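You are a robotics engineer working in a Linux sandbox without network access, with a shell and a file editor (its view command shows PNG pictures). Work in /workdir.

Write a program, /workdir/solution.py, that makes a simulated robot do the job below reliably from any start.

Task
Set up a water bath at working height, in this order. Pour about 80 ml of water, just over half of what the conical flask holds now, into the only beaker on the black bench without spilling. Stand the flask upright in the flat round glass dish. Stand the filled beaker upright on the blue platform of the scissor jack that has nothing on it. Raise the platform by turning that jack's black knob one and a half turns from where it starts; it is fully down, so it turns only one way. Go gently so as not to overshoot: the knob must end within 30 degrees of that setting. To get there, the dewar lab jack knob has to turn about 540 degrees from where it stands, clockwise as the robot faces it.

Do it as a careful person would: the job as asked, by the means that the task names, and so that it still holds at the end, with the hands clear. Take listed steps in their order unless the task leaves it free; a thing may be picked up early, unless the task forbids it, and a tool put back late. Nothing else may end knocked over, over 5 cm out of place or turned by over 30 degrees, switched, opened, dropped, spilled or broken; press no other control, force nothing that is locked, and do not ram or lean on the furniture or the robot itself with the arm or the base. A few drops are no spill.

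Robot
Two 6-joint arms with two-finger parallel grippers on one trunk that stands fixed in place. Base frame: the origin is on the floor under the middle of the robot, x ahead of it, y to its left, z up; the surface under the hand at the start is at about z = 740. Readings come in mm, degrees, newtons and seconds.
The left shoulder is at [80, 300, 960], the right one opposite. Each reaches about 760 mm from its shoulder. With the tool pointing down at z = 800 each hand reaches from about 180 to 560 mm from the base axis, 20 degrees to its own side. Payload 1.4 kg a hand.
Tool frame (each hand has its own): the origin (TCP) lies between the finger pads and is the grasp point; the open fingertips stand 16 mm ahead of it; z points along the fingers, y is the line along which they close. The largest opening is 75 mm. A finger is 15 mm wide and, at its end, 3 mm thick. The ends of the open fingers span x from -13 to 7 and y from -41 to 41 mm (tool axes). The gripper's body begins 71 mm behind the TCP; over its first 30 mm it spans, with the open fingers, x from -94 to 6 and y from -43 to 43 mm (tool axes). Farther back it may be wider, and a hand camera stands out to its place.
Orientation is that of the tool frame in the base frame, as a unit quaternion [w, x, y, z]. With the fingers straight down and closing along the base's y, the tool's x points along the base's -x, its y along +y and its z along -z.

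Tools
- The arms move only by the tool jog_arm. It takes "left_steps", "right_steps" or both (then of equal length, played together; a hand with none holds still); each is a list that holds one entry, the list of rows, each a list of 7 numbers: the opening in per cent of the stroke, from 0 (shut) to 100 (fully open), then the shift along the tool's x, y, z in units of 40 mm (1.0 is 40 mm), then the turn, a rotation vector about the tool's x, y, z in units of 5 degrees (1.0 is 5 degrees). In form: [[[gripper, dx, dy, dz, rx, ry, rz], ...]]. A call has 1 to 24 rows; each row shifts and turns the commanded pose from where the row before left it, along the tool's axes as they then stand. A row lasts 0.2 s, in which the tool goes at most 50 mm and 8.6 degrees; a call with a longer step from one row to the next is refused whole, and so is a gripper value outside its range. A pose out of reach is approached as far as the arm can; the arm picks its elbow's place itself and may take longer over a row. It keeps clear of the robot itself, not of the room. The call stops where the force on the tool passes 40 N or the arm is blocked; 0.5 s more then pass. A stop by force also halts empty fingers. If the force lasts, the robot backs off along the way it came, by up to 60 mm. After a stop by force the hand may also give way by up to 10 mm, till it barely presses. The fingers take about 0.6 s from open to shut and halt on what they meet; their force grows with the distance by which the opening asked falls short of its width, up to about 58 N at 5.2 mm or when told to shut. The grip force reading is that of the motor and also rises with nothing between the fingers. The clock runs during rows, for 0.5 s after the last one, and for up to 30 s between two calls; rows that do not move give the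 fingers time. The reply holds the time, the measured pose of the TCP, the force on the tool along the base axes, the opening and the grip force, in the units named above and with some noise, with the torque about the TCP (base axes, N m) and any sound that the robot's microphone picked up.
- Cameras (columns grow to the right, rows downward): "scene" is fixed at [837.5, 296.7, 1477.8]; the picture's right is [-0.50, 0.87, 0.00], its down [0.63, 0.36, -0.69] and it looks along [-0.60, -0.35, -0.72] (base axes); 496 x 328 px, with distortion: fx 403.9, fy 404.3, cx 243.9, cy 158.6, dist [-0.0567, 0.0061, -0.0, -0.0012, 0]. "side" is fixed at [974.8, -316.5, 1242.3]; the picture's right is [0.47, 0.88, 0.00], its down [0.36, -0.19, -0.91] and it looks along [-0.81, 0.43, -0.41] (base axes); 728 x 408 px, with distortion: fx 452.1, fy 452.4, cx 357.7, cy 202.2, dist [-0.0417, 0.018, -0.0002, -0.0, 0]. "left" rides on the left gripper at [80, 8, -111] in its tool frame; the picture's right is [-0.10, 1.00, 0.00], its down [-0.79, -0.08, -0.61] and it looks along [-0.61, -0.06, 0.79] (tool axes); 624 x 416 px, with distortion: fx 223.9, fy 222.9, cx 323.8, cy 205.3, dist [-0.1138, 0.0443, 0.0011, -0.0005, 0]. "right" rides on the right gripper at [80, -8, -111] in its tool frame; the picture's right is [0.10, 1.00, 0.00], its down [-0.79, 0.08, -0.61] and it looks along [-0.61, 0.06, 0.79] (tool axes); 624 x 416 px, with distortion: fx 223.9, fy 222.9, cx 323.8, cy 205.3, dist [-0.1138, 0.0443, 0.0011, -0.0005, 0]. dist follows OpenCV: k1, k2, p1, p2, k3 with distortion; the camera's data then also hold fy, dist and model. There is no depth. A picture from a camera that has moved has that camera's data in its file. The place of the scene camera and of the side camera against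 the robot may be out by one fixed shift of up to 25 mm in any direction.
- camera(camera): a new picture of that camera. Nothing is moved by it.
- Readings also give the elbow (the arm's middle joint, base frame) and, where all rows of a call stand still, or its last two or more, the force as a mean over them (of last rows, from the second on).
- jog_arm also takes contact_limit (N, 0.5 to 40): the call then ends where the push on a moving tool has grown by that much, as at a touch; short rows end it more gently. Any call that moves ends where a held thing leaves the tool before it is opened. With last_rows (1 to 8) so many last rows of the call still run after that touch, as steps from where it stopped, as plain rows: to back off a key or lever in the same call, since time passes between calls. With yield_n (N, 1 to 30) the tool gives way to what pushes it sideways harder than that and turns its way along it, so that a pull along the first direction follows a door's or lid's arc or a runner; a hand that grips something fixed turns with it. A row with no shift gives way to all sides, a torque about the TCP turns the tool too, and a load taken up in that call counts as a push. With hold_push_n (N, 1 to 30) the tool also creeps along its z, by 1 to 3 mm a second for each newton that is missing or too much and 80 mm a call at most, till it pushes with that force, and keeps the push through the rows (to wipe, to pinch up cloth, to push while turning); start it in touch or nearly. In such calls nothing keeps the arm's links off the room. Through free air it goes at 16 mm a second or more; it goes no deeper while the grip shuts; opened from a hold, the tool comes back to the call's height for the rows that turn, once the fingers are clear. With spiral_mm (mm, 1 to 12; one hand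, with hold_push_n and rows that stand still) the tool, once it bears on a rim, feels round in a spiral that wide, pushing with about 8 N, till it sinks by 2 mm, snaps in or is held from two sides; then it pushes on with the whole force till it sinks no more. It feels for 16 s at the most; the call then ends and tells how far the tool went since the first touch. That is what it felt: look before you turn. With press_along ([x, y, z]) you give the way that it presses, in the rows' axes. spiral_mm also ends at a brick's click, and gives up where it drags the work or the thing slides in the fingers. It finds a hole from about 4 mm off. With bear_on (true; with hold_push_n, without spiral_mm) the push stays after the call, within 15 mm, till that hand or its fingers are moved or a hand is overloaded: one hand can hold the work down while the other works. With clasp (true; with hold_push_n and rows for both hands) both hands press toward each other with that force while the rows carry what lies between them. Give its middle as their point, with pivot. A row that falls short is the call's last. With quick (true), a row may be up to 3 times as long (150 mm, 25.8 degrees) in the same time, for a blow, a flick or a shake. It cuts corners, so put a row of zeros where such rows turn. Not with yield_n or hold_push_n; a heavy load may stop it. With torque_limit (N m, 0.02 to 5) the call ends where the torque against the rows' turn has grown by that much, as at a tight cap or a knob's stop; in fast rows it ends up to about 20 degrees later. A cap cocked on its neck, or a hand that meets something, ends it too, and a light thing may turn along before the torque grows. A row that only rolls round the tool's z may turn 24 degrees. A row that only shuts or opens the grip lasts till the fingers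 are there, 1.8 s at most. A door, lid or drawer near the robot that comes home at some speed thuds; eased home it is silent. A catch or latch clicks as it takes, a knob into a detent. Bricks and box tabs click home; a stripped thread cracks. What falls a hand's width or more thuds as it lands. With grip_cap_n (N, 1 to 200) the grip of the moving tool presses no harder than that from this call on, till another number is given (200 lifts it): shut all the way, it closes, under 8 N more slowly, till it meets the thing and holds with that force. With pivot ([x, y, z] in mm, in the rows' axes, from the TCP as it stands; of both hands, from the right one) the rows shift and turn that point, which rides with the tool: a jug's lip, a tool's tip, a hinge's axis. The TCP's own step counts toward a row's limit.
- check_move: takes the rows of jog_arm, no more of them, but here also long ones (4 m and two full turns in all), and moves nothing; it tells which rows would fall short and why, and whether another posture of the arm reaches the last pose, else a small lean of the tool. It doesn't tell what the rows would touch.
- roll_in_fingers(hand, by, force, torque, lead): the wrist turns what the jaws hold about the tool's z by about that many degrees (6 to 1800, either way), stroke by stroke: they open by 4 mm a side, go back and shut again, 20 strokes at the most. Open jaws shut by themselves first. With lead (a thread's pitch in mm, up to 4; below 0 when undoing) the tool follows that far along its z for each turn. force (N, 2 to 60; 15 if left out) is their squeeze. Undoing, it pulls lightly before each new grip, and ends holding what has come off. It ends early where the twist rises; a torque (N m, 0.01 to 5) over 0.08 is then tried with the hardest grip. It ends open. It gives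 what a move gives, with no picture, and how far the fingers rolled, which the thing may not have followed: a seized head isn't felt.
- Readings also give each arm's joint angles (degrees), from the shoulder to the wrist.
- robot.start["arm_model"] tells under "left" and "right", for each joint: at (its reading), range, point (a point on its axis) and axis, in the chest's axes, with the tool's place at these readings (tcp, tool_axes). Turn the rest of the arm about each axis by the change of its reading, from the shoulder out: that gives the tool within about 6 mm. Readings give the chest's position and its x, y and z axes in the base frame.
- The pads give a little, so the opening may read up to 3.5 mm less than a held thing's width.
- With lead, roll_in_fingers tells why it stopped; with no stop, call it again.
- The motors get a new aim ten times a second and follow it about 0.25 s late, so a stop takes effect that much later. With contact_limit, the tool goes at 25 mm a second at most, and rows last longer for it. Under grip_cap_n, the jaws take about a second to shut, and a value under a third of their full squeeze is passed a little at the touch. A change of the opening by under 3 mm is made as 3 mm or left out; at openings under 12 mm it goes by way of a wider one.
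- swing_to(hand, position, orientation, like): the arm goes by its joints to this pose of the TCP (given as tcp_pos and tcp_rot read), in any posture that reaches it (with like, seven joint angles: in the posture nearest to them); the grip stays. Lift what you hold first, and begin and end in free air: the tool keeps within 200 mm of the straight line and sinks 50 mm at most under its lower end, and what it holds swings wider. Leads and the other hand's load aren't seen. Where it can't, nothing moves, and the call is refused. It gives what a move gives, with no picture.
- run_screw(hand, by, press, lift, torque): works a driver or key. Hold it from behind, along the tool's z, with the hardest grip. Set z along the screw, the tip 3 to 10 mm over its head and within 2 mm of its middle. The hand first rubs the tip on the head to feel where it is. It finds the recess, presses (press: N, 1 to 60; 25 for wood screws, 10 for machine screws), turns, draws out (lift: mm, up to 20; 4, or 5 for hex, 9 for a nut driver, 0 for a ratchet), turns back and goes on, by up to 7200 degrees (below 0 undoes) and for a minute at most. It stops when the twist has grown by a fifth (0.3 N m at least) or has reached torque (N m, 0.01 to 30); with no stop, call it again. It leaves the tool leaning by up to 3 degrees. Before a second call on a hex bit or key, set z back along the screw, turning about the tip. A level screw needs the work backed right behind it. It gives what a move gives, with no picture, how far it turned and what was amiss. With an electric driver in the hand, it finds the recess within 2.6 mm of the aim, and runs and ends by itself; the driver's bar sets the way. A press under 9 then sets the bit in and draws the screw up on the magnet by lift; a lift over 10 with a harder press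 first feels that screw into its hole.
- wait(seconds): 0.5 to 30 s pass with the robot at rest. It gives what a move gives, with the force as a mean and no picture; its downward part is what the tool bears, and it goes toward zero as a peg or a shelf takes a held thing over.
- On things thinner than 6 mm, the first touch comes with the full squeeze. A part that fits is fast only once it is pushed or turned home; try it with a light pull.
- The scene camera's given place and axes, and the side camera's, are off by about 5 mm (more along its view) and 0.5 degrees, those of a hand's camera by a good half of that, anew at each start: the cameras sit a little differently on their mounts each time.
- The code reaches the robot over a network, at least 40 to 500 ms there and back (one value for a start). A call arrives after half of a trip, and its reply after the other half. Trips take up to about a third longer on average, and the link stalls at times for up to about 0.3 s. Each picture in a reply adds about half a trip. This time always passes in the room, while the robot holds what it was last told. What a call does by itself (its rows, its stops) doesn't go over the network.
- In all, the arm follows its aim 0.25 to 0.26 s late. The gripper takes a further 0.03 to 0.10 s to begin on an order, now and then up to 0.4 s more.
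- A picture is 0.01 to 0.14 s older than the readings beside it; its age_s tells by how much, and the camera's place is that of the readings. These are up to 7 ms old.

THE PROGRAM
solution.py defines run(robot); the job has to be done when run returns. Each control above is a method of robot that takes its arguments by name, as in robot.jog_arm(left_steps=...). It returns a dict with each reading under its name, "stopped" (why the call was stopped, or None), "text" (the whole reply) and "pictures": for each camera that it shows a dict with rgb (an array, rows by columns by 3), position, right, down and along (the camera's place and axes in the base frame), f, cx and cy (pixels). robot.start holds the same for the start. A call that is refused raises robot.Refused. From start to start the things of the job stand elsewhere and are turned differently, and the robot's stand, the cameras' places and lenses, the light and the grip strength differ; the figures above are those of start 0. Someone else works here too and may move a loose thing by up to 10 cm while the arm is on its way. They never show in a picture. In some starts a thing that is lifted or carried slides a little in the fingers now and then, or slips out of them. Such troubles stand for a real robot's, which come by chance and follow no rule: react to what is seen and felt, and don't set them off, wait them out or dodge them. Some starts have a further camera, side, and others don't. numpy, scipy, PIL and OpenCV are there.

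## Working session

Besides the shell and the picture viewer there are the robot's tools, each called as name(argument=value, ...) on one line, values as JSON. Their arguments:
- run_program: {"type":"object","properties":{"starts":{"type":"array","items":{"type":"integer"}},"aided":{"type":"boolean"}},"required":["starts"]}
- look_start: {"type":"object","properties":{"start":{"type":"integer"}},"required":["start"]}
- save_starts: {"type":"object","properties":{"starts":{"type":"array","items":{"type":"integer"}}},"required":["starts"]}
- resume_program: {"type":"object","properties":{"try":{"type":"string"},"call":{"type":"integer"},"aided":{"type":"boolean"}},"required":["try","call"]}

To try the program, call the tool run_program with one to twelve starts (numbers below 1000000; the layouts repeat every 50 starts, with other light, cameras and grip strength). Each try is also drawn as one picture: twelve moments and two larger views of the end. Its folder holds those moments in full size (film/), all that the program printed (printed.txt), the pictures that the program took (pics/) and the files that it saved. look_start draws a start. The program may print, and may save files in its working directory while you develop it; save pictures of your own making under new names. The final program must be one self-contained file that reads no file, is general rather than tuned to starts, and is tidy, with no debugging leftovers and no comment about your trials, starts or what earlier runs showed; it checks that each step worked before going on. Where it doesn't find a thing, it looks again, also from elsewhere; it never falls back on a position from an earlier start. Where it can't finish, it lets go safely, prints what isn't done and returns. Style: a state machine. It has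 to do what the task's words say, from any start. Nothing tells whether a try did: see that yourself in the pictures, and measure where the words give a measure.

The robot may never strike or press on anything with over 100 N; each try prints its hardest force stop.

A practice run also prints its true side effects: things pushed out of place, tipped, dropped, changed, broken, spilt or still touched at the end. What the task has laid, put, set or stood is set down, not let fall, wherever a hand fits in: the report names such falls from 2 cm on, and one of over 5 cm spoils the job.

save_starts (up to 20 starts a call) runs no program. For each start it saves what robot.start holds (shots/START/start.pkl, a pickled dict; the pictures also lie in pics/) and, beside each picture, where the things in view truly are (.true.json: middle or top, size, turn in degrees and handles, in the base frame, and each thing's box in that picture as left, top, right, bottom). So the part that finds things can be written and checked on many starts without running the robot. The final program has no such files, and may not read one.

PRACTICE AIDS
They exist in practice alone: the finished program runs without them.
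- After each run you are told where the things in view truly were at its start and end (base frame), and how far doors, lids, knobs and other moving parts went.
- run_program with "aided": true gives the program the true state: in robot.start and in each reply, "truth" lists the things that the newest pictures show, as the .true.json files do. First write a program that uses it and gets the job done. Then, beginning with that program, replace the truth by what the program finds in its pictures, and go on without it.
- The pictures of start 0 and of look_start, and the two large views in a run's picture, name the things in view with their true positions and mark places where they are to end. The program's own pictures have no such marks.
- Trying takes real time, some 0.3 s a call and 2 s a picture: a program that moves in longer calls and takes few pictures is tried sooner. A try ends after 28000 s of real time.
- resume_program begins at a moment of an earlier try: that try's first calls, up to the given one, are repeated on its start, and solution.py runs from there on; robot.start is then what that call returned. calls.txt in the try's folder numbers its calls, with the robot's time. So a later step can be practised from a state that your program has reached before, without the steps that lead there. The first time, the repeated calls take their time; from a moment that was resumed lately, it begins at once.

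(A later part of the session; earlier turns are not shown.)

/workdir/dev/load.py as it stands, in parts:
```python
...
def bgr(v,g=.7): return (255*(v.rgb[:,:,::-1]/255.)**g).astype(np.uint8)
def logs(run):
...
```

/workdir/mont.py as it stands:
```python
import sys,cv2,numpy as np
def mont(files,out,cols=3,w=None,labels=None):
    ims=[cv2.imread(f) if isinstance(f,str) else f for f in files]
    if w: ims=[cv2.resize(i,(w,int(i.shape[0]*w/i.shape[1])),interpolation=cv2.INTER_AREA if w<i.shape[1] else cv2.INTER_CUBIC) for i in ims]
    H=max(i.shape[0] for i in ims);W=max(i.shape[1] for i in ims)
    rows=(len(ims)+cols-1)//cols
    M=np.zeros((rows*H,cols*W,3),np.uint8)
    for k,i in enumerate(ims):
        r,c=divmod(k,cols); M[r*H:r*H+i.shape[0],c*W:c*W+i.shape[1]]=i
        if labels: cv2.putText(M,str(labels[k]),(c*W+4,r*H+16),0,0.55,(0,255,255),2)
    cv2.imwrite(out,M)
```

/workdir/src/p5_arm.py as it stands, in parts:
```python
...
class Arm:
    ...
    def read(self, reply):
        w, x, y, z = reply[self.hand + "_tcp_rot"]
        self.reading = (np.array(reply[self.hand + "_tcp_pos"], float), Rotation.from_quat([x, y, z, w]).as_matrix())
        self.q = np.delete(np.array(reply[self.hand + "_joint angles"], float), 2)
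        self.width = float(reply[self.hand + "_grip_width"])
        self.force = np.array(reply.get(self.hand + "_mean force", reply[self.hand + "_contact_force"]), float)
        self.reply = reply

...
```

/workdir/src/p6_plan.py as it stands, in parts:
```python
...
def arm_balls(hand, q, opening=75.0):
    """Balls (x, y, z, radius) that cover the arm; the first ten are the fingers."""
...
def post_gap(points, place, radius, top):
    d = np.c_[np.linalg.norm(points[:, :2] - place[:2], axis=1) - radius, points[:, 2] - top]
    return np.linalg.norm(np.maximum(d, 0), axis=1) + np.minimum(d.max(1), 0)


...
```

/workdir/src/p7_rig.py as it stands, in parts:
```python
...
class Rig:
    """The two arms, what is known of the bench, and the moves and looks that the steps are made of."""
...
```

run_program(starts=[0,4,15,27,9,20,33,47], aided=true)

```text
start 0: the program ran to its end; ended at 79 s after 61 calls; force stops 0; side effects: none; picture: runs/010_start0/film.png
truly, at the start (base frame, mm): conical flask middle [536.0, -155.0, 812.0], turned -92.0 degrees; lab beaker middle [490.0, 248.0, 787.0], turned -87.0 degrees; petri dish middle [384.0, -174.0, 747.0], turned -127.0 degrees; dewar lab jack top top [480.0, 0.0, 796.0], turned -90.0 degrees; dewar lab jack knob middle [383.0, 0.0, 768.0], turned to -0.0 degrees (shut 0.0, open 5040.0); lid middle [540.0, 360.0, 829.0], turned -90.0 degrees; silica sand jar middle [540.0, 360.0, 786.0], turned -90.0 degrees; lid middle [540.0, 440.0, 829.0], turned -90.0 degrees; soapy water tray middle [528.0, -400.0, 761.0], turned -90.0 degrees; silica gel jar middle [540.0, 440.0, 786.0], turned -90.0 degrees; wiping cloth middle [357.0, 478.0, 741.0], its own corners [[234.0, 604.0, 741.0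], [230.0, 365.0, 741.0], [471.0, 358.0, 741.0], [476.0, 597.0, 741.0]], 100% lying open; front organiser lid middle [647.0, 277.0, 896.0], turned to -0.0 degrees (shut 0.0, open 100.0); second organiser lid middle [704.0, 277.0, 896.0], turned to -0.0 degrees (shut 0.0, open 100.0); ultrasonic cleaner start key middle [704.0, -293.0, 815.0], slid to -0.0 (shut 0.0, open 2.0); lab thermometer middle [260.0, -550.0, 745.0], turned -90.0 degrees; dewar lab jack thrust collar middle [390.0, 0.0, 768.0], slid to -0.0 (shut -2.0, open 70.0)
truly, at the end (base frame, mm): conical flask middle [536.0, -155.0, 812.0], turned -92.0 degrees; lab beaker middle [446.0, 293.0, 787.0], turned -86.0 degrees; petri dish middle [384.0, -174.0, 747.0], turned -127.0 degrees; dewar lab jack top top [480.0, 0.0, 796.0], turned -90.0 degrees; dewar lab jack knob middle [383.0, 0.0, 768.0], turned to -0.0 degrees (shut 0.0, open 5040.0); dewar lab jack thrust collar middle [390.0, 0.0, 768.0], slid to -0.0 (shut -2.0, open 70.0); dewar lab jack upper inner arm middle [448.0, 0.0, 779.0], turned to -0.0 degrees (shut -2.0, open 62.0); dewar lab jack lower inner arm middle [436.0, 0.0, 764.0], turned to -0.0 degrees (shut -2.0, open 62.0); dewar lab jack platform middle [480.0, 0.0, 793.0], slid to -0.0 (shut 0.0, open 126.0); dewar lab jack middle [480.0, 0.0, 748.0], turned -90.0 degrees; dewar lab jack upper outer arm middle [512.0, 0.0, 779.0], turned to -0.0 degrees (shut -2.0, open 62.0); dewar lab jack lower outer arm middle [524.0, 0.0, 764.0], turned to -0.0 degrees (shut -2.0, open 62.0); soapy water tray middle [528.0, -400.0, 761.0], turned -90.0 degrees; ultrasonic cleaner start key middle [704.0, -293.0, 815.0], slid to -0.0 (shut 0.0, open 2.0); lid middle [540.0, 360.0, 829.0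], turned -90.0 degrees; lid middle [540.0, 440.0, 829.0], turned -90.0 degrees
truly, parts that move: dewar lab jack knob turns from 0 (shut) to 5040 (open) degrees: -0 at the start, -0 to -0 on the way, -0 at the end; front organiser lid turns from 0 (shut) to 100 (open) degrees: -0 at the start, -0 to -0 on the way, -0 at the end; second organiser lid turns from 0 (shut) to 100 (open) degrees: -0 at the start, -0 to -0 on the way, -0 at the end; ultrasonic cleaner start key slides from 0 (shut) to 2 (open) mm: -0 at the start, -0 to -0 on the way, -0 at the end; dewar lab jack thrust collar slides from -2 (shut) to 70 (open) mm: -0 at the start, -0 to -0 on the way, -0 at the end; dewar lab jack platform slides from 0 (shut) to 126 (open) mm: -0 at the start, -0 to -0 on the way, -0 at the end; dewar lab jack lower inner arm turns from -2 (shut) to 62 (open) degrees: -0 at the start, -0 to -0 on the way, -0 at the end; dewar lab jack upper outer arm turns from -2 (shut) to 62 (open) degrees: -0 at the start, -0 to -0 on the way, -0 at the end
jack [483.82  -4.71   0.  ] -0.2515025370806805 [480.   0.   0.] 0.0 6 901 29.3
sync True [ 0.21 -0.61  0.55 -0.38  0.35  0.19] 73.1
[ 0.   0.4 -0.1 -0.1  0.1  0.1]
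[ 0.2 -0.4  0.4  0.1  0.   0. ]
[ 0.2  0.6 -0.8  0.1  0.2  0. ]
[ 0.4 -0.1 -0.4  0.7  0.3  0.2]

start 4: the program ran to its end; ended at 80 s after 61 calls; force stops 0; side effects: none; picture: runs/010_start4/film.png
truly, at the start (base frame, mm): conical flask middle [532.0, -190.0, 812.0], turned 105.0 degrees; lab beaker middle [320.0, 89.0, 787.0], turned -143.0 degrees; petri dish middle [292.0, -269.0, 747.0], turned -118.0 degrees; dewar lab jack top top [480.0, 0.0, 796.0], turned -90.0 degrees; dewar lab jack knob middle [383.0, 0.0, 768.0], turned to -0.0 degrees (shut 0.0, open 5040.0); lid middle [540.0, 360.0, 829.0], turned -90.0 degrees; silica sand jar middle [540.0, 360.0, 786.0], turned -90.0 degrees; lid middle [540.0, 440.0, 829.0], turned -90.0 degrees; soapy water tray middle [528.0, -400.0, 761.0], turned -90.0 degrees; silica gel jar middle [540.0, 440.0, 786.0], turned -90.0 degrees; wiping cloth middle [357.0, 478.0, 741.0], its own corners [[234.0, 604.0, 741.0], [230.0, 365.0, 741.0], [471.0, 358.0, 741.0], [476.0, 597.0, 741.0]], 100% lying open; front organiser lid middle [647.0, 277.0, 896.0], turned to -0.0 degrees (shut 0.0, open 100.0); second organiser lid middle [704.0, 277.0, 896.0], turned to -0.0 degrees (shut 0.0, open 100.0); ultrasonic cleaner start key middle [704.0, -293.0, 815.0], slid to -0.0 (shut 0.0, open 2.0); dewar lab jack thrust collar middle [390.0, 0.0, 768.0], slid to -0.0 (shut -2.0, open 70.0); dewar lab jack upper inner arm middle [448.0, 0.0, 779.0], turned to -0.0 degrees (shut -2.0, open 62.0)
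truly, at the end (base frame, mm): conical flask middle [532.0, -190.0, 812.0], turned 105.0 degrees; lab beaker middle [320.0, 89.0, 787.0], turned -143.0 degrees; petri dish middle [292.0, -269.0, 747.0], turned -118.0 degrees; dewar lab jack top top [480.0, 0.0, 796.0], turned -90.0 degrees; dewar lab jack knob middle [383.0, 0.0, 768.0], turned to -0.0 degrees (shut 0.0, open 5040.0); soapy water tray middle [528.0, -400.0, 761.0], turned -90.0 degrees; dewar lab jack thrust collar middle [390.0, 0.0, 768.0], slid to -0.0 (shut -2.0, open 70.0); lab thermometer middle [260.0, -550.0, 745.0], turned -90.0 degrees; dewar lab jack lower inner arm middle [436.0, 0.0, 764.0], turned to -0.0 degrees (shut -2.0, open 62.0); dewar lab jack upper inner arm middle [448.0, 0.0, 779.0], turned to -0.0 degrees (shut -2.0, open 62.0); dewar lab jack platform middle [480.0, 0.0, 793.0], slid to -0.0 (shut 0.0, open 126.0); lid middle [540.0, 360.0, 829.0], turned -90.0 degrees; dewar lab jack middle [480.0, 0.0, 748.0], turned -90.0 degrees; marker pen middle [330.0, -600.0, 749.0], turned -90.0 degrees; lid middle [540.0, 440.0, 829.0], turned -90.0 degrees; dewar lab jack upper outer arm middle [512.0, 0.0, 779.0], turned to -0.0 degrees (shut -2.0, open 62.0)
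truly, parts that move: dewar lab jack knob turns from 0 (shut) to 5040 (open) degrees: -0 at the start, -0 to -0 on the way, -0 at the end; front organiser lid turns from 0 (shut) to 100 (open) degrees: -0 at the start, -0 to -0 on the way, -0 at the end; second organiser lid turns from 0 (shut) to 100 (open) degrees: -0 at the start, -0 to -0 on the way, -0 at the end; ultrasonic cleaner start key slides from 0 (shut) to 2 (open) mm: -0 at the start, -0 to -0 on the way, -0 at the end; dewar lab jack thrust collar slides from -2 (shut) to 70 (open) mm: -0 at the start, -0 to -0 on the way, -0 at the end; dewar lab jack upper inner arm turns from -2 (shut) to 62 (open) degrees: -0 at the start, -0 to -0 on the way, -0 at the end; dewar lab jack platform slides from 0 (shut) to 126 (open) mm: -0 at the start, -0 to -0 on the way, -0 at the end; dewar lab jack lower inner arm turns from -2 (shut) to 62 (open) degrees: -0 at the start, -0 to -0 on the way, -0 at the end
jack [484.46 -11.29   0.  ] -0.9724126906310187 [480.   0.   0.] 0.0 6 865 29.0
sync True [ 0.19 -0.44  0.76 -0.5   0.11  0.28] 74.1
[ 0.   0.   0.2 -0.3  0.1  0.2]
[ 0.  -0.3  0.3  0.1 -0.1  0.1]
[-0.4  0.4  0.1  0.2 -0.2 -0.3]
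[ 0.2 -0.4  0.4  0.   0.2  0. ]

start 15: the program ran to its end; ended at 91 s after 61 calls; force stops 0; side effects: none; picture: runs/010_start15/film.png
truly, at the start (base frame, mm): conical flask middle [408.0, -220.0, 812.0], turned -138.0 degrees; lab beaker middle [610.0, 271.0, 787.0], turned 134.0 degrees; petri dish middle [293.0, -148.0, 747.0], turned -29.0 degrees; dewar lab jack top top [587.0, -21.0, 796.0], turned -135.0 degrees; dewar lab jack knob middle [518.0, 47.0, 768.0], turned to -0.0 degrees (shut 0.0, open 5040.0); soapy water tray middle [338.0, -338.0, 761.0], turned -135.0 degrees; foam pad middle [480.0, -457.0, 882.0]; ultrasonic cleaner start key middle [538.0, -386.0, 815.0], slid to -0.0 (shut 0.0, open 2.0); slit foam collar middle [480.0, -461.0, 907.0]; ultrasonic cleaner lid middle [471.0, -465.0, 867.0], turned to -0.0 degrees (shut 0.0, open 100.0); ultrasonic cleaner middle [479.0, -470.0, 802.0], turned -136.0 degrees; spare lead plug middle [584.0, -383.0, 748.0], turned -135.0 degrees; method sheet middle [664.0, -304.0, 740.0], its own corners [[639.0, -149.0, 740.0], [509.0, -276.0, 740.0], [688.0, -460.0, 740.0], [818.0, -333.0, 740.0]], 100% lying open; measuring jug middle [205.0, -559.0, 812.0], turned -115.0 degrees; steel ferrule middle [709.0, -359.0, 744.0], turned -135.0 degrees; dewar lab jack upper outer arm middle [609.0, -44.0, 779.0], turned to -0.0 degrees (shut -2.0, open 62.0)
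truly, at the end (base frame, mm): conical flask middle [408.0, -220.0, 812.0], turned -138.0 degrees; lab beaker middle [610.0, 271.0, 787.0], turned 134.0 degrees; petri dish middle [293.0, -148.0, 747.0], turned -29.0 degrees; dewar lab jack top top [587.0, -21.0, 796.0], turned -135.0 degrees; dewar lab jack knob middle [518.0, 47.0, 768.0], turned to -0.0 degrees (shut 0.0, open 5040.0); soapy water tray middle [338.0, -338.0, 761.0], turned -135.0 degrees; lab thermometer middle [42.0, -255.0, 745.0], turned -135.0 degrees; dewar lab jack lower inner arm middle [556.0, 10.0, 764.0], turned to -0.0 degrees (shut -2.0, open 62.0); dewar lab jack upper inner arm middle [565.0, 1.0, 779.0], turned to -0.0 degrees (shut -2.0, open 62.0); dewar lab jack platform middle [587.0, -21.0, 793.0], slid to -0.0 (shut 0.0, open 126.0); marker pen middle [57.0, -339.0, 749.0], turned -135.0 degrees; dewar lab jack middle [587.0, -21.0, 748.0], turned -135.0 degrees; dewar lab jack upper outer arm middle [609.0, -44.0, 779.0], turned to -0.0 degrees (shut -2.0, open 62.0); dewar lab jack lower outer arm middle [618.0, -52.0, 764.0], turned to -0.0 degrees (shut -2.0, open 62.0); ultrasonic cleaner start key middle [538.0, -386.0, 815.0], slid to -0.0 (shut 0.0, open 2.0); foam pad middle [480.0, -457.0, 882.0]
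truly, parts that move: dewar lab jack knob turns from 0 (shut) to 5040 (open) degrees: -0 at the start, -0 to -0 on the way, -0 at the end; ultrasonic cleaner start key slides from 0 (shut) to 2 (open) mm: -0 at the start, -0 to -0 on the way, -0 at the end; ultrasonic cleaner lid turns from 0 (shut) to 100 (open) degrees: -0 at the start, -0 to -0 on the way, -0 at the end; dewar lab jack upper outer arm turns from -2 (shut) to 62 (open) degrees: -0 at the start, -0 to -0 on the way, -0 at the end; dewar lab jack platform slides from 0 (shut) to 126 (open) mm: -0 at the start, -0 to -0 on the way, -0 at the end; dewar lab jack upper inner arm turns from -2 (shut) to 62 (open) degrees: -0 at the start, -0 to -0 on the way, -0 at the end; dewar lab jack lower inner arm turns from -2 (shut) to 62 (open) degrees: -0 at the start, -0 to -0 on the way, -0 at the end; dewar lab jack lower outer arm turns from -2 (shut) to 62 (open) degrees: -0 at the start, -0 to -0 on the way, -0 at the end
jack [578.11 -20.23   0.  ] -44.923018909684686 [587. -21.   0.] -45.0 6 974 38.3
sync True [ 0.31 -0.11  0.25 -0.28  0.65  0.59] 85.3
[-0.6  0.   0.3 -0.4 -0.3 -0.6]
[-0.3 -0.4  0.2  0.5 -0.3 -0.1]
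[-0.4  0.4 -0.3 -0.2 -0.1 -0.5]
[ 0.1  0.1  0.   0.1 -0.3  0.1]

start 27: the program ran to its end; ended at 89 s after 61 calls; force stops 0; side effects: none; picture: runs/010_start27/film.png
truly, at the start (base frame, mm): conical flask middle [442.0, -248.0, 812.0], turned -51.0 degrees; lab beaker middle [621.0, 216.0, 787.0], turned -76.0 degrees; petri dish middle [225.0, -190.0, 747.0], turned 148.0 degrees; dewar lab jack top top [587.0, -92.0, 796.0], turned -135.0 degrees; dewar lab jack knob middle [518.0, -23.0, 768.0], turned to -0.0 degrees (shut 0.0, open 5040.0); soapy water tray middle [338.0, -409.0, 761.0], turned -135.0 degrees; ultrasonic cleaner start key middle [538.0, -457.0, 815.0], slid to -0.0 (shut 0.0, open 2.0); foam pad middle [480.0, -528.0, 882.0]; slit foam collar middle [480.0, -532.0, 907.0]; ultrasonic cleaner lid middle [471.0, -536.0, 867.0], turned to -0.0 degrees (shut 0.0, open 100.0); ultrasonic cleaner middle [479.0, -541.0, 802.0], turned -136.0 degrees; spare lead plug middle [584.0, -453.0, 748.0], turned -135.0 degrees; dewar lab jack platform middle [587.0, -92.0, 793.0], slid to -0.0 (shut 0.0, open 126.0); dewar lab jack upper outer arm middle [609.0, -114.0, 779.0], turned to -0.0 degrees (shut -2.0, open 62.0); dewar lab jack upper inner arm middle [565.0, -70.0, 779.0], turned to -0.0 degrees (shut -2.0, open 62.0); dewar lab jack lower outer arm middle [618.0, -123.0, 764.0], turned to -0.0 degrees (shut -2.0, open 62.0)
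truly, at the end (base frame, mm): conical flask middle [442.0, -248.0, 812.0], turned -51.0 degrees; lab beaker middle [621.0, 216.0, 787.0], turned -76.0 degrees; petri dish middle [225.0, -190.0, 747.0], turned 148.0 degrees; dewar lab jack top top [587.0, -92.0, 796.0], turned -135.0 degrees; dewar lab jack knob middle [518.0, -23.0, 768.0], turned to -0.0 degrees (shut 0.0, open 5040.0); lab thermometer middle [42.0, -325.0, 745.0], turned -135.0 degrees; soapy water tray middle [338.0, -409.0, 761.0], turned -135.0 degrees; marker pen middle [57.0, -410.0, 749.0], turned -135.0 degrees; dewar lab jack lower inner arm middle [556.0, -61.0, 764.0], turned to -0.0 degrees (shut -2.0, open 62.0); dewar lab jack upper inner arm middle [565.0, -70.0, 779.0], turned to -0.0 degrees (shut -2.0, open 62.0); dewar lab jack platform middle [587.0, -92.0, 793.0], slid to -0.0 (shut 0.0, open 126.0); dewar lab jack middle [587.0, -92.0, 748.0], turned -135.0 degrees; dewar lab jack upper outer arm middle [609.0, -114.0, 779.0], turned to -0.0 degrees (shut -2.0, open 62.0); dewar lab jack lower outer arm middle [618.0, -123.0, 764.0], turned to -0.0 degrees (shut -2.0, open 62.0); ultrasonic cleaner start key middle [538.0, -457.0, 815.0], slid to -0.0 (shut 0.0, open 2.0); foam pad middle [480.0, -528.0, 882.0]
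truly, parts that move: dewar lab jack knob turns from 0 (shut) to 5040 (open) degrees: -0 at the start, -0 to -0 on the way, -0 at the end; ultrasonic cleaner start key slides from 0 (shut) to 2 (open) mm: -0 at the start, -0 to -0 on the way, -0 at the end; ultrasonic cleaner lid turns from 0 (shut) to 100 (open) degrees: -0 at the start, -0 to -0 on the way, -0 at the end; dewar lab jack platform slides from 0 (shut) to 126 (open) mm: -0 at the start, -0 to -0 on the way, -0 at the end; dewar lab jack upper outer arm turns from -2 (shut) to 62 (open) degrees: -0 at the start, -0 to -0 on the way, -0 at the end; dewar lab jack upper inner arm turns from -2 (shut) to 62 (open) degrees: -0 at the start, -0 to -0 on the way, -0 at the end; dewar lab jack lower outer arm turns from -2 (shut) to 62 (open) degrees: -0 at the start, -0 to -0 on the way, -0 at the end; dewar lab jack lower inner arm turns from -2 (shut) to 62 (open) degrees: -0 at the start, -0 to -0 on the way, -0 at the end
jack [585.53 -87.44   0.  ] -44.691266098210384 [587. -92.   0.] -45.0 6 935 35.5
sync True [ 0.11 -0.41  0.35 -0.28  0.35  0.29] 83.4
[-0.3  0.3 -0.1 -0.3 -0.1 -0.5]
[ 0.1  0.  -0.5  0.1  0.2  0.1]
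[ 0.2  0.5 -0.4  0.   0.   0.1]
[ 0.3 -0.4  0.4  0.   0.3  0.3]

start 9: the program ran to its end; ended at 85 s after 61 calls; force stops 0; side effects: none; picture: runs/010_start9/film.png
truly, at the start (base frame, mm): conical flask middle [627.0, -212.0, 812.0], turned 88.0 degrees; lab beaker middle [416.0, 193.0, 787.0], turned 73.0 degrees; petri dish middle [522.0, -310.0, 747.0], turned -172.0 degrees; dewar lab jack top top [580.0, 0.0, 796.0], turned -90.0 degrees; dewar lab jack knob middle [483.0, 0.0, 768.0], turned to -0.0 degrees (shut 0.0, open 5040.0); wiping cloth middle [457.0, 478.0, 741.0], its own corners [[334.0, 604.0, 741.0], [330.0, 365.0, 741.0], [571.0, 358.0, 741.0], [576.0, 597.0, 741.0]], 100% lying open; lid middle [640.0, 360.0, 829.0], turned -90.0 degrees; silica sand jar middle [640.0, 360.0, 786.0], turned -90.0 degrees; lid middle [640.0, 440.0, 829.0], turned -90.0 degrees; soapy water tray middle [628.0, -400.0, 761.0], turned -90.0 degrees; lab thermometer middle [360.0, -550.0, 745.0], turned -90.0 degrees; silica gel jar middle [640.0, 440.0, 786.0], turned -90.0 degrees; marker pen middle [430.0, -600.0, 749.0], turned -90.0 degrees; dewar lab jack thrust collar middle [490.0, 0.0, 768.0], slid to -0.0 (shut -2.0, open 70.0); front organiser lid middle [747.0, 277.0, 896.0], turned to -0.0 degrees (shut 0.0, open 100.0); dewar lab jack lower inner arm middle [536.0, 0.0, 764.0], turned to -0.0 degrees (shut -2.0, open 62.0)
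truly, at the end (base frame, mm): conical flask middle [627.0, -212.0, 812.0], turned 88.0 degrees; lab beaker middle [410.0, 264.0, 787.0], turned 77.0 degrees; petri dish middle [522.0, -310.0, 747.0], turned -172.0 degrees; dewar lab jack top top [580.0, 0.0, 796.0], turned -90.0 degrees; dewar lab jack knob middle [483.0, 0.0, 768.0], turned to -0.0 degrees (shut 0.0, open 5040.0); soapy water tray middle [628.0, -400.0, 761.0], turned -90.0 degrees; ultrasonic cleaner start key middle [804.0, -293.0, 815.0], slid to -0.0 (shut 0.0, open 2.0); foam pad middle [812.0, -384.0, 882.0]; ultrasonic cleaner lid middle [812.0, -396.0, 867.0], turned to -0.0 degrees (shut 0.0, open 100.0); slit foam collar middle [815.0, -386.0, 907.0]; lab thermometer middle [360.0, -550.0, 745.0], turned -90.0 degrees; ultrasonic cleaner middle [821.0, -394.0, 802.0], turned -91.0 degrees; dewar lab jack upper inner arm middle [548.0, 0.0, 779.0], turned to -0.0 degrees (shut -2.0, open 62.0); dewar lab jack platform middle [580.0, 0.0, 793.0], slid to -0.0 (shut 0.0, open 126.0); dewar lab jack lower inner arm middle [536.0, 0.0, 764.0], turned to -0.0 degrees (shut -2.0, open 62.0); dewar lab jack thrust collar middle [490.0, 0.0, 768.0], slid to -0.0 (shut -2.0, open 70.0)
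truly, parts that move: dewar lab jack knob turns from 0 (shut) to 5040 (open) degrees: -0 at the start, -0 to -0 on the way, -0 at the end; dewar lab jack thrust collar slides from -2 (shut) to 70 (open) mm: -0 at the start, -0 to -0 on the way, -0 at the end; front organiser lid turns from 0 (shut) to 100 (open) degrees: -0 at the start, -0 to -0 on the way, -0 at the end; dewar lab jack lower inner arm turns from -2 (shut) to 62 (open) degrees: -0 at the start, -0 to -0 on the way, -0 at the end; dewar lab jack upper inner arm turns from -2 (shut) to 62 (open) degrees: -0 at the start, -0 to -0 on the way, -0 at the end; dewar lab jack platform slides from 0 (shut) to 126 (open) mm: -0 at the start, -0 to -0 on the way, -0 at the end; dewar lab jack upper outer arm turns from -2 (shut) to 62 (open) degrees: -0 at the start, -0 to -0 on the way, -0 at the end; dewar lab jack lower outer arm turns from -2 (shut) to 62 (open) degrees: -0 at the start, -0 to -0 on the way, -0 at the end
jack [575.01   3.65   0.  ] 0.4325469671364152 [580.   0.   0.] 0.0 6 961 36.9
sync True [ 0.39 -0.44  0.36 -0.2   0.71  0.18] 79.3
[-0.2  0.4 -0.1 -0.2 -0.2 -0.2]
[-0.2 -0.3  0.1 -0.2 -0.5 -0.2]
[-0.2  0.3 -0.4 -0.2  0.  -0.2]
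[ 0.5  0.2 -0.4  0.5  0.3  0.3]

start 20: the program ran to its end; ended at 87 s after 61 calls; force stops 0; side effects: none; picture: runs/010_start20/film.png
truly, at the start (base frame, mm): conical flask middle [633.0, -197.0, 812.0], turned -83.0 degrees; lab beaker middle [539.0, 292.0, 787.0], turned 69.0 degrees; petri dish middle [489.0, -342.0, 747.0], turned -56.0 degrees; dewar lab jack top top [580.0, 0.0, 796.0], turned -90.0 degrees; dewar lab jack knob middle [483.0, 0.0, 768.0], turned to -0.0 degrees (shut 0.0, open 5040.0); wiping cloth middle [457.0, 478.0, 741.0], its own corners [[334.0, 604.0, 741.0], [330.0, 365.0, 741.0], [571.0, 358.0, 741.0], [576.0, 597.0, 741.0]], 100% lying open; lid middle [640.0, 360.0, 829.0], turned -90.0 degrees; silica sand jar middle [640.0, 360.0, 786.0], turned -90.0 degrees; soapy water tray middle [628.0, -400.0, 761.0], turned -90.0 degrees; lid middle [640.0, 440.0, 829.0], turned -90.0 degrees; lab thermometer middle [360.0, -550.0, 745.0], turned -90.0 degrees; silica gel jar middle [640.0, 440.0, 786.0], turned -90.0 degrees; marker pen middle [430.0, -600.0, 749.0], turned -90.0 degrees; dewar lab jack thrust collar middle [490.0, 0.0, 768.0], slid to -0.0 (shut -2.0, open 70.0); front organiser lid middle [747.0, 277.0, 896.0], turned to -0.0 degrees (shut 0.0, open 100.0); dewar lab jack upper inner arm middle [548.0, 0.0, 779.0], turned to -0.0 degrees (shut -2.0, open 62.0)
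truly, at the end (base frame, mm): conical flask middle [633.0, -197.0, 812.0], turned -83.0 degrees; lab beaker middle [539.0, 292.0, 787.0], turned 69.0 degrees; petri dish middle [489.0, -342.0, 747.0], turned -56.0 degrees; dewar lab jack top top [580.0, 0.0, 796.0], turned -90.0 degrees; dewar lab jack knob middle [483.0, 0.0, 768.0], turned to -0.0 degrees (shut 0.0, open 5040.0); soapy water tray middle [628.0, -400.0, 761.0], turned -90.0 degrees; lab thermometer middle [360.0, -550.0, 745.0], turned -90.0 degrees; marker pen middle [430.0, -600.0, 749.0], turned -90.0 degrees; ultrasonic cleaner start key middle [804.0, -293.0, 815.0], slid to -0.0 (shut 0.0, open 2.0); ultrasonic cleaner lid middle [812.0, -396.0, 867.0], turned to -0.0 degrees (shut 0.0, open 100.0); foam pad middle [812.0, -384.0, 882.0]; slit foam collar middle [815.0, -386.0, 907.0]; ultrasonic cleaner middle [821.0, -394.0, 802.0], turned -91.0 degrees; dewar lab jack thrust collar middle [490.0, 0.0, 768.0], slid to -0.0 (shut -2.0, open 70.0); dewar lab jack upper inner arm middle [548.0, 0.0, 779.0], turned to -0.0 degrees (shut -2.0, open 62.0); dewar lab jack lower inner arm middle [536.0, 0.0, 764.0], turned to -0.0 degrees (shut -2.0, open 62.0)
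truly, parts that move: dewar lab jack knob turns from 0 (shut) to 5040 (open) degrees: -0 at the start, -0 to -0 on the way, -0 at the end; dewar lab jack thrust collar slides from -2 (shut) to 70 (open) mm: -0 at the start, -0 to -0 on the way, -0 at the end; front organiser lid turns from 0 (shut) to 100 (open) degrees: -0 at the start, -0 to -0 on the way, -0 at the end; dewar lab jack upper inner arm turns from -2 (shut) to 62 (open) degrees: -0 at the start, -0 to -0 on the way, -0 at the end; dewar lab jack lower inner arm turns from -2 (shut) to 62 (open) degrees: -0 at the start, -0 to -0 on the way, -0 at the end; dewar lab jack platform slides from 0 (shut) to 126 (open) mm: -0 at the start, -0 to -0 on the way, -0 at the end; dewar lab jack upper outer arm turns from -2 (shut) to 62 (open) degrees: -0 at the start, -0 to -0 on the way, -0 at the end; dewar lab jack lower outer arm turns from -2 (shut) to 62 (open) degrees: -0 at the start, -0 to -0 on the way, -0 at the end
jack [587.53 -13.84   0.  ] -1.7263055026088825 [580.   0.   0.] 0.0 6 888 37.3
sync True [ 0.21 -0.4   0.64 -0.47  0.25  0.55] 81.2
[-0.1  0.2  0.1  0.   0.3  0. ]
[ 0.2 -0.3 -0.1  0.4  0.2 -0.1]
[-0.4  0.1 -0.1 -0.1 -0.2 -0.1]
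[ 0.1 -0.4  0.3 -0.1  0.  -0.1]

start 33: the program ran to its end; ended at 96 s after 61 calls; force stops 0; side effects: none; picture: runs/010_start33/film.png
truly, at the start (base frame, mm): conical flask middle [572.0, -223.0, 812.0], turned 100.0 degrees; lab beaker middle [523.0, 170.0, 787.0], turned -107.0 degrees; petri dish middle [448.0, -360.0, 747.0], turned -29.0 degrees; dewar lab jack top top [530.0, 0.0, 796.0], turned -90.0 degrees; dewar lab jack knob middle [433.0, 0.0, 768.0], turned to -0.0 degrees (shut 0.0, open 5040.0); lid middle [590.0, 360.0, 829.0], turned -90.0 degrees; silica sand jar middle [590.0, 360.0, 786.0], turned -90.0 degrees; wiping cloth middle [407.0, 478.0, 741.0], its own corners [[284.0, 604.0, 741.0], [280.0, 365.0, 741.0], [521.0, 358.0, 741.0], [526.0, 597.0, 741.0]], 100% lying open; lid middle [590.0, 440.0, 829.0], turned -90.0 degrees; soapy water tray middle [578.0, -400.0, 761.0], turned -90.0 degrees; silica gel jar middle [590.0, 440.0, 786.0], turned -90.0 degrees; front organiser lid middle [697.0, 277.0, 896.0], turned to -0.0 degrees (shut 0.0, open 100.0); lab thermometer middle [310.0, -550.0, 745.0], turned -90.0 degrees; dewar lab jack thrust collar middle [440.0, 0.0, 768.0], slid to -0.0 (shut -2.0, open 70.0); marker pen middle [380.0, -600.0, 749.0], turned -90.0 degrees; dewar lab jack lower inner arm middle [486.0, 0.0, 764.0], turned to -0.0 degrees (shut -2.0, open 62.0)
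truly, at the end (base frame, mm): conical flask middle [572.0, -223.0, 812.0], turned 100.0 degrees; lab beaker middle [523.0, 170.0, 787.0], turned -107.0 degrees; petri dish middle [448.0, -360.0, 747.0], turned -29.0 degrees; dewar lab jack top top [530.0, 0.0, 796.0], turned -90.0 degrees; dewar lab jack knob middle [433.0, 0.0, 768.0], turned to -0.0 degrees (shut 0.0, open 5040.0); soapy water tray middle [578.0, -400.0, 761.0], turned -90.0 degrees; lab thermometer middle [310.0, -550.0, 745.0], turned -90.0 degrees; marker pen middle [380.0, -600.0, 749.0], turned -90.0 degrees; ultrasonic cleaner start key middle [754.0, -293.0, 815.0], slid to -0.0 (shut 0.0, open 2.0); ultrasonic cleaner lid middle [762.0, -396.0, 867.0], turned to -0.0 degrees (shut 0.0, open 100.0); foam pad middle [762.0, -384.0, 882.0]; ultrasonic cleaner middle [771.0, -394.0, 802.0], turned -91.0 degrees; slit foam collar middle [765.0, -386.0, 907.0]; measuring jug middle [640.0, -650.0, 812.0], turned -70.0 degrees; lid middle [590.0, 360.0, 829.0], turned -90.0 degrees; lid middle [590.0, 440.0, 829.0], turned -90.0 degrees
truly, parts that move: dewar lab jack knob turns from 0 (shut) to 5040 (open) degrees: -0 at the start, -0 to -0 on the way, -0 at the end; front organiser lid turns from 0 (shut) to 100 (open) degrees: -0 at the start, -0 to -0 on the way, -0 at the end; dewar lab jack thrust collar slides from -2 (shut) to 70 (open) mm: -0 at the start, -0 to -0 on the way, -0 at the end; dewar lab jack lower inner arm turns from -2 (shut) to 62 (open) degrees: -0 at the start, -0 to -0 on the way, -0 at the end; second organiser lid turns from 0 (shut) to 100 (open) degrees: -0 at the start, -0 to -0 on the way, -0 at the end; dewar lab jack platform slides from 0 (shut) to 126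 (open) mm: -0 at the start, -0 to -0 on the way, -0 at the end; dewar lab jack upper outer arm turns from -2 (shut) to 62 (open) degrees: -0 at the start, -0 to -0 on the way, -0 at the end; dewar lab jack lower outer arm turns from -2 (shut) to 62 (open) degrees: -0 at the start, -0 to -0 on the way, -0 at the end
jack [524.09  -2.11   0.  ] -0.3640014529344227 [530.   0.   0.] 0.0 6 898 38.8
sync True [ 0.21 -0.41  0.35 -0.28  0.45  0.19] 89.6
[-0.1  0.3 -0.2 -0.2  0.   0. ]
[-0.1  0.1 -0.3  0.5 -0.4 -0.1]
[-0.3  0.4  0.  -0.4 -0.1 -0.2]
[ 0.  -0.2 -0.1  0.  -0.2 -0.1]

start 47: the program ran to its end; ended at 109 s after 61 calls; force stops 0; side effects: none; picture: runs/010_start47/film.png
truly, at the start (base frame, mm): conical flask middle [568.0, -197.0, 812.0], turned -14.0 degrees; lab beaker middle [430.0, 174.0, 787.0], turned -22.0 degrees; petri dish middle [329.0, -298.0, 747.0], turned -38.0 degrees; dewar lab jack top top [530.0, 0.0, 796.0], turned -90.0 degrees; dewar lab jack knob middle [433.0, 0.0, 768.0], turned to -0.0 degrees (shut 0.0, open 5040.0); lid middle [590.0, 360.0, 829.0], turned -90.0 degrees; silica sand jar middle [590.0, 360.0, 786.0], turned -90.0 degrees; wiping cloth middle [407.0, 478.0, 741.0], its own corners [[284.0, 604.0, 741.0], [280.0, 365.0, 741.0], [521.0, 358.0, 741.0], [526.0, 597.0, 741.0]], 100% lying open; lid middle [590.0, 440.0, 829.0], turned -90.0 degrees; soapy water tray middle [578.0, -400.0, 761.0], turned -90.0 degrees; silica gel jar middle [590.0, 440.0, 786.0], turned -90.0 degrees; front organiser lid middle [697.0, 277.0, 896.0], turned to -0.0 degrees (shut 0.0, open 100.0); lab thermometer middle [310.0, -550.0, 745.0], turned -90.0 degrees; dewar lab jack thrust collar middle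 [440.0, 0.0, 768.0], slid to -0.0 (shut -2.0, open 70.0); marker pen middle [380.0, -600.0, 749.0], turned -90.0 degrees; dewar lab jack lower inner arm middle [486.0, 0.0, 764.0], turned to -0.0 degrees (shut -2.0, open 62.0)
truly, at the end (base frame, mm): conical flask middle [568.0, -197.0, 812.0], turned -14.0 degrees; lab beaker middle [430.0, 174.0, 787.0], turned -22.0 degrees; petri dish middle [376.0, -374.0, 747.0], turned -43.0 degrees; dewar lab jack top top [530.0, 0.0, 796.0], turned -90.0 degrees; dewar lab jack knob middle [433.0, 0.0, 768.0], turned to -0.0 degrees (shut 0.0, open 5040.0); lab thermometer middle [310.0, -550.0, 745.0], turned -90.0 degrees; soapy water tray middle [578.0, -400.0, 761.0], turned -90.0 degrees; marker pen middle [380.0, -600.0, 749.0], turned -90.0 degrees; dewar lab jack thrust collar middle [440.0, 0.0, 768.0], slid to -0.0 (shut -2.0, open 70.0); dewar lab jack lower inner arm middle [486.0, 0.0, 764.0], turned to -0.0 degrees (shut -2.0, open 62.0); lid middle [590.0, 360.0, 829.0], turned -90.0 degrees; dewar lab jack upper inner arm middle [498.0, 0.0, 779.0], turned to -0.0 degrees (shut -2.0, open 62.0); lid middle [590.0, 440.0, 829.0], turned -90.0 degrees; dewar lab jack platform middle [530.0, 0.0, 793.0], slid to -0.0 (shut 0.0, open 126.0); dewar lab jack middle [530.0, 0.0, 748.0], turned -90.0 degrees; front organiser lid middle [697.0, 277.0, 896.0], turned to -0.0 degrees (shut 0.0, open 100.0)
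truly, parts that move: dewar lab jack knob turns from 0 (shut) to 5040 (open) degrees: -0 at the start, -0 to -0 on the way, -0 at the end; front organiser lid turns from 0 (shut) to 100 (open) degrees: -0 at the start, -0 to -0 on the way, -0 at the end; dewar lab jack thrust collar slides from -2 (shut) to 70 (open) mm: -0 at the start, -0 to -0 on the way, -0 at the end; dewar lab jack lower inner arm turns from -2 (shut) to 62 (open) degrees: -0 at the start, -0 to -0 on the way, -0 at the end; second organiser lid turns from 0 (shut) to 100 (open) degrees: -0 at the start, -0 to -0 on the way, -0 at the end; dewar lab jack platform slides from 0 (shut) to 126 (open) mm: -0 at the start, -0 to -0 on the way, -0 at the end; dewar lab jack upper outer arm turns from -2 (shut) to 62 (open) degrees: -0 at the start, -0 to -0 on the way, -0 at the end; dewar lab jack lower outer arm turns from -2 (shut) to 62 (open) degrees: -0 at the start, -0 to -0 on the way, -0 at the end
jack [528.92   1.1    0.  ] 0.4367255557870443 [530.   0.   0.] 0.0 6 912 41.3
sync True [ 0.21 -0.51  0.75 -0.58  0.35  0.19] 100.9
[-0.2  0.5 -0.5  0.  -0.2 -0.2]
[ 0.3 -0.4  0.3  0.3  0.   0.1]
[-0.1  0.   0.1 -0.3  0.2 -0.2]
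[-0.2 -0.2 -0.6  0.7 -0.2 -0.1]
```

```bash
cd /workdir
cat > dev/t14.py <<'E'
exec(open('/workdir/dev/load.py').read())
for s,n in ((0,'lab beaker'),(9,'lab beaker'),(47,'petri dish')):
    D=logs(f'010_start{s}');c0=None
    for r in D['q']:
        b=[t for t in r['truth'] if t['name']==n]
        if b:
            c=np.array(b[0]['centre']);c0=c if c0 is None else c0
            if abs(c-c0).max()>2:
                B=arm_balls(r['hand'],r['q']);print(s,r['tag'],r['hand'],r['t'],c0,c,'tcp',r['pose'][0],'gap',post_gap(B[:,:3],c0,40,c0[2]+48).min()-20);c0=c
ims=[]
for s in (0,15,33):
    D=logs(f'010_start{s}')
    ims+=[bgr(l['v'])[:300] for l in D['views'] if l['tag']!='cal'][1:]
mont(ims,'v/a.png',3)
E
python3 dev/t14.py
```

```text
0 beaker left 64.7 [490. 248. 787.] [448. 292. 787.] tcp [484.72 255.47 872.08] gap 8.449313345440235
9 beaker left 71.3 [416. 193. 787.] [411. 253. 787.] tcp [397.94 209.69 870.57] gap 10.736329636042115
9 beaker left 72.3 [411. 253. 787.] [410. 264. 787.] tcp [397.73 209.7  870.27] gap 10.736329636042115
47 dish right 84.6 [ 329. -298.  747.] [ 376. -374.  747.] tcp [ 335.98 -300.01  831.11] gap 6.02845621563857
```

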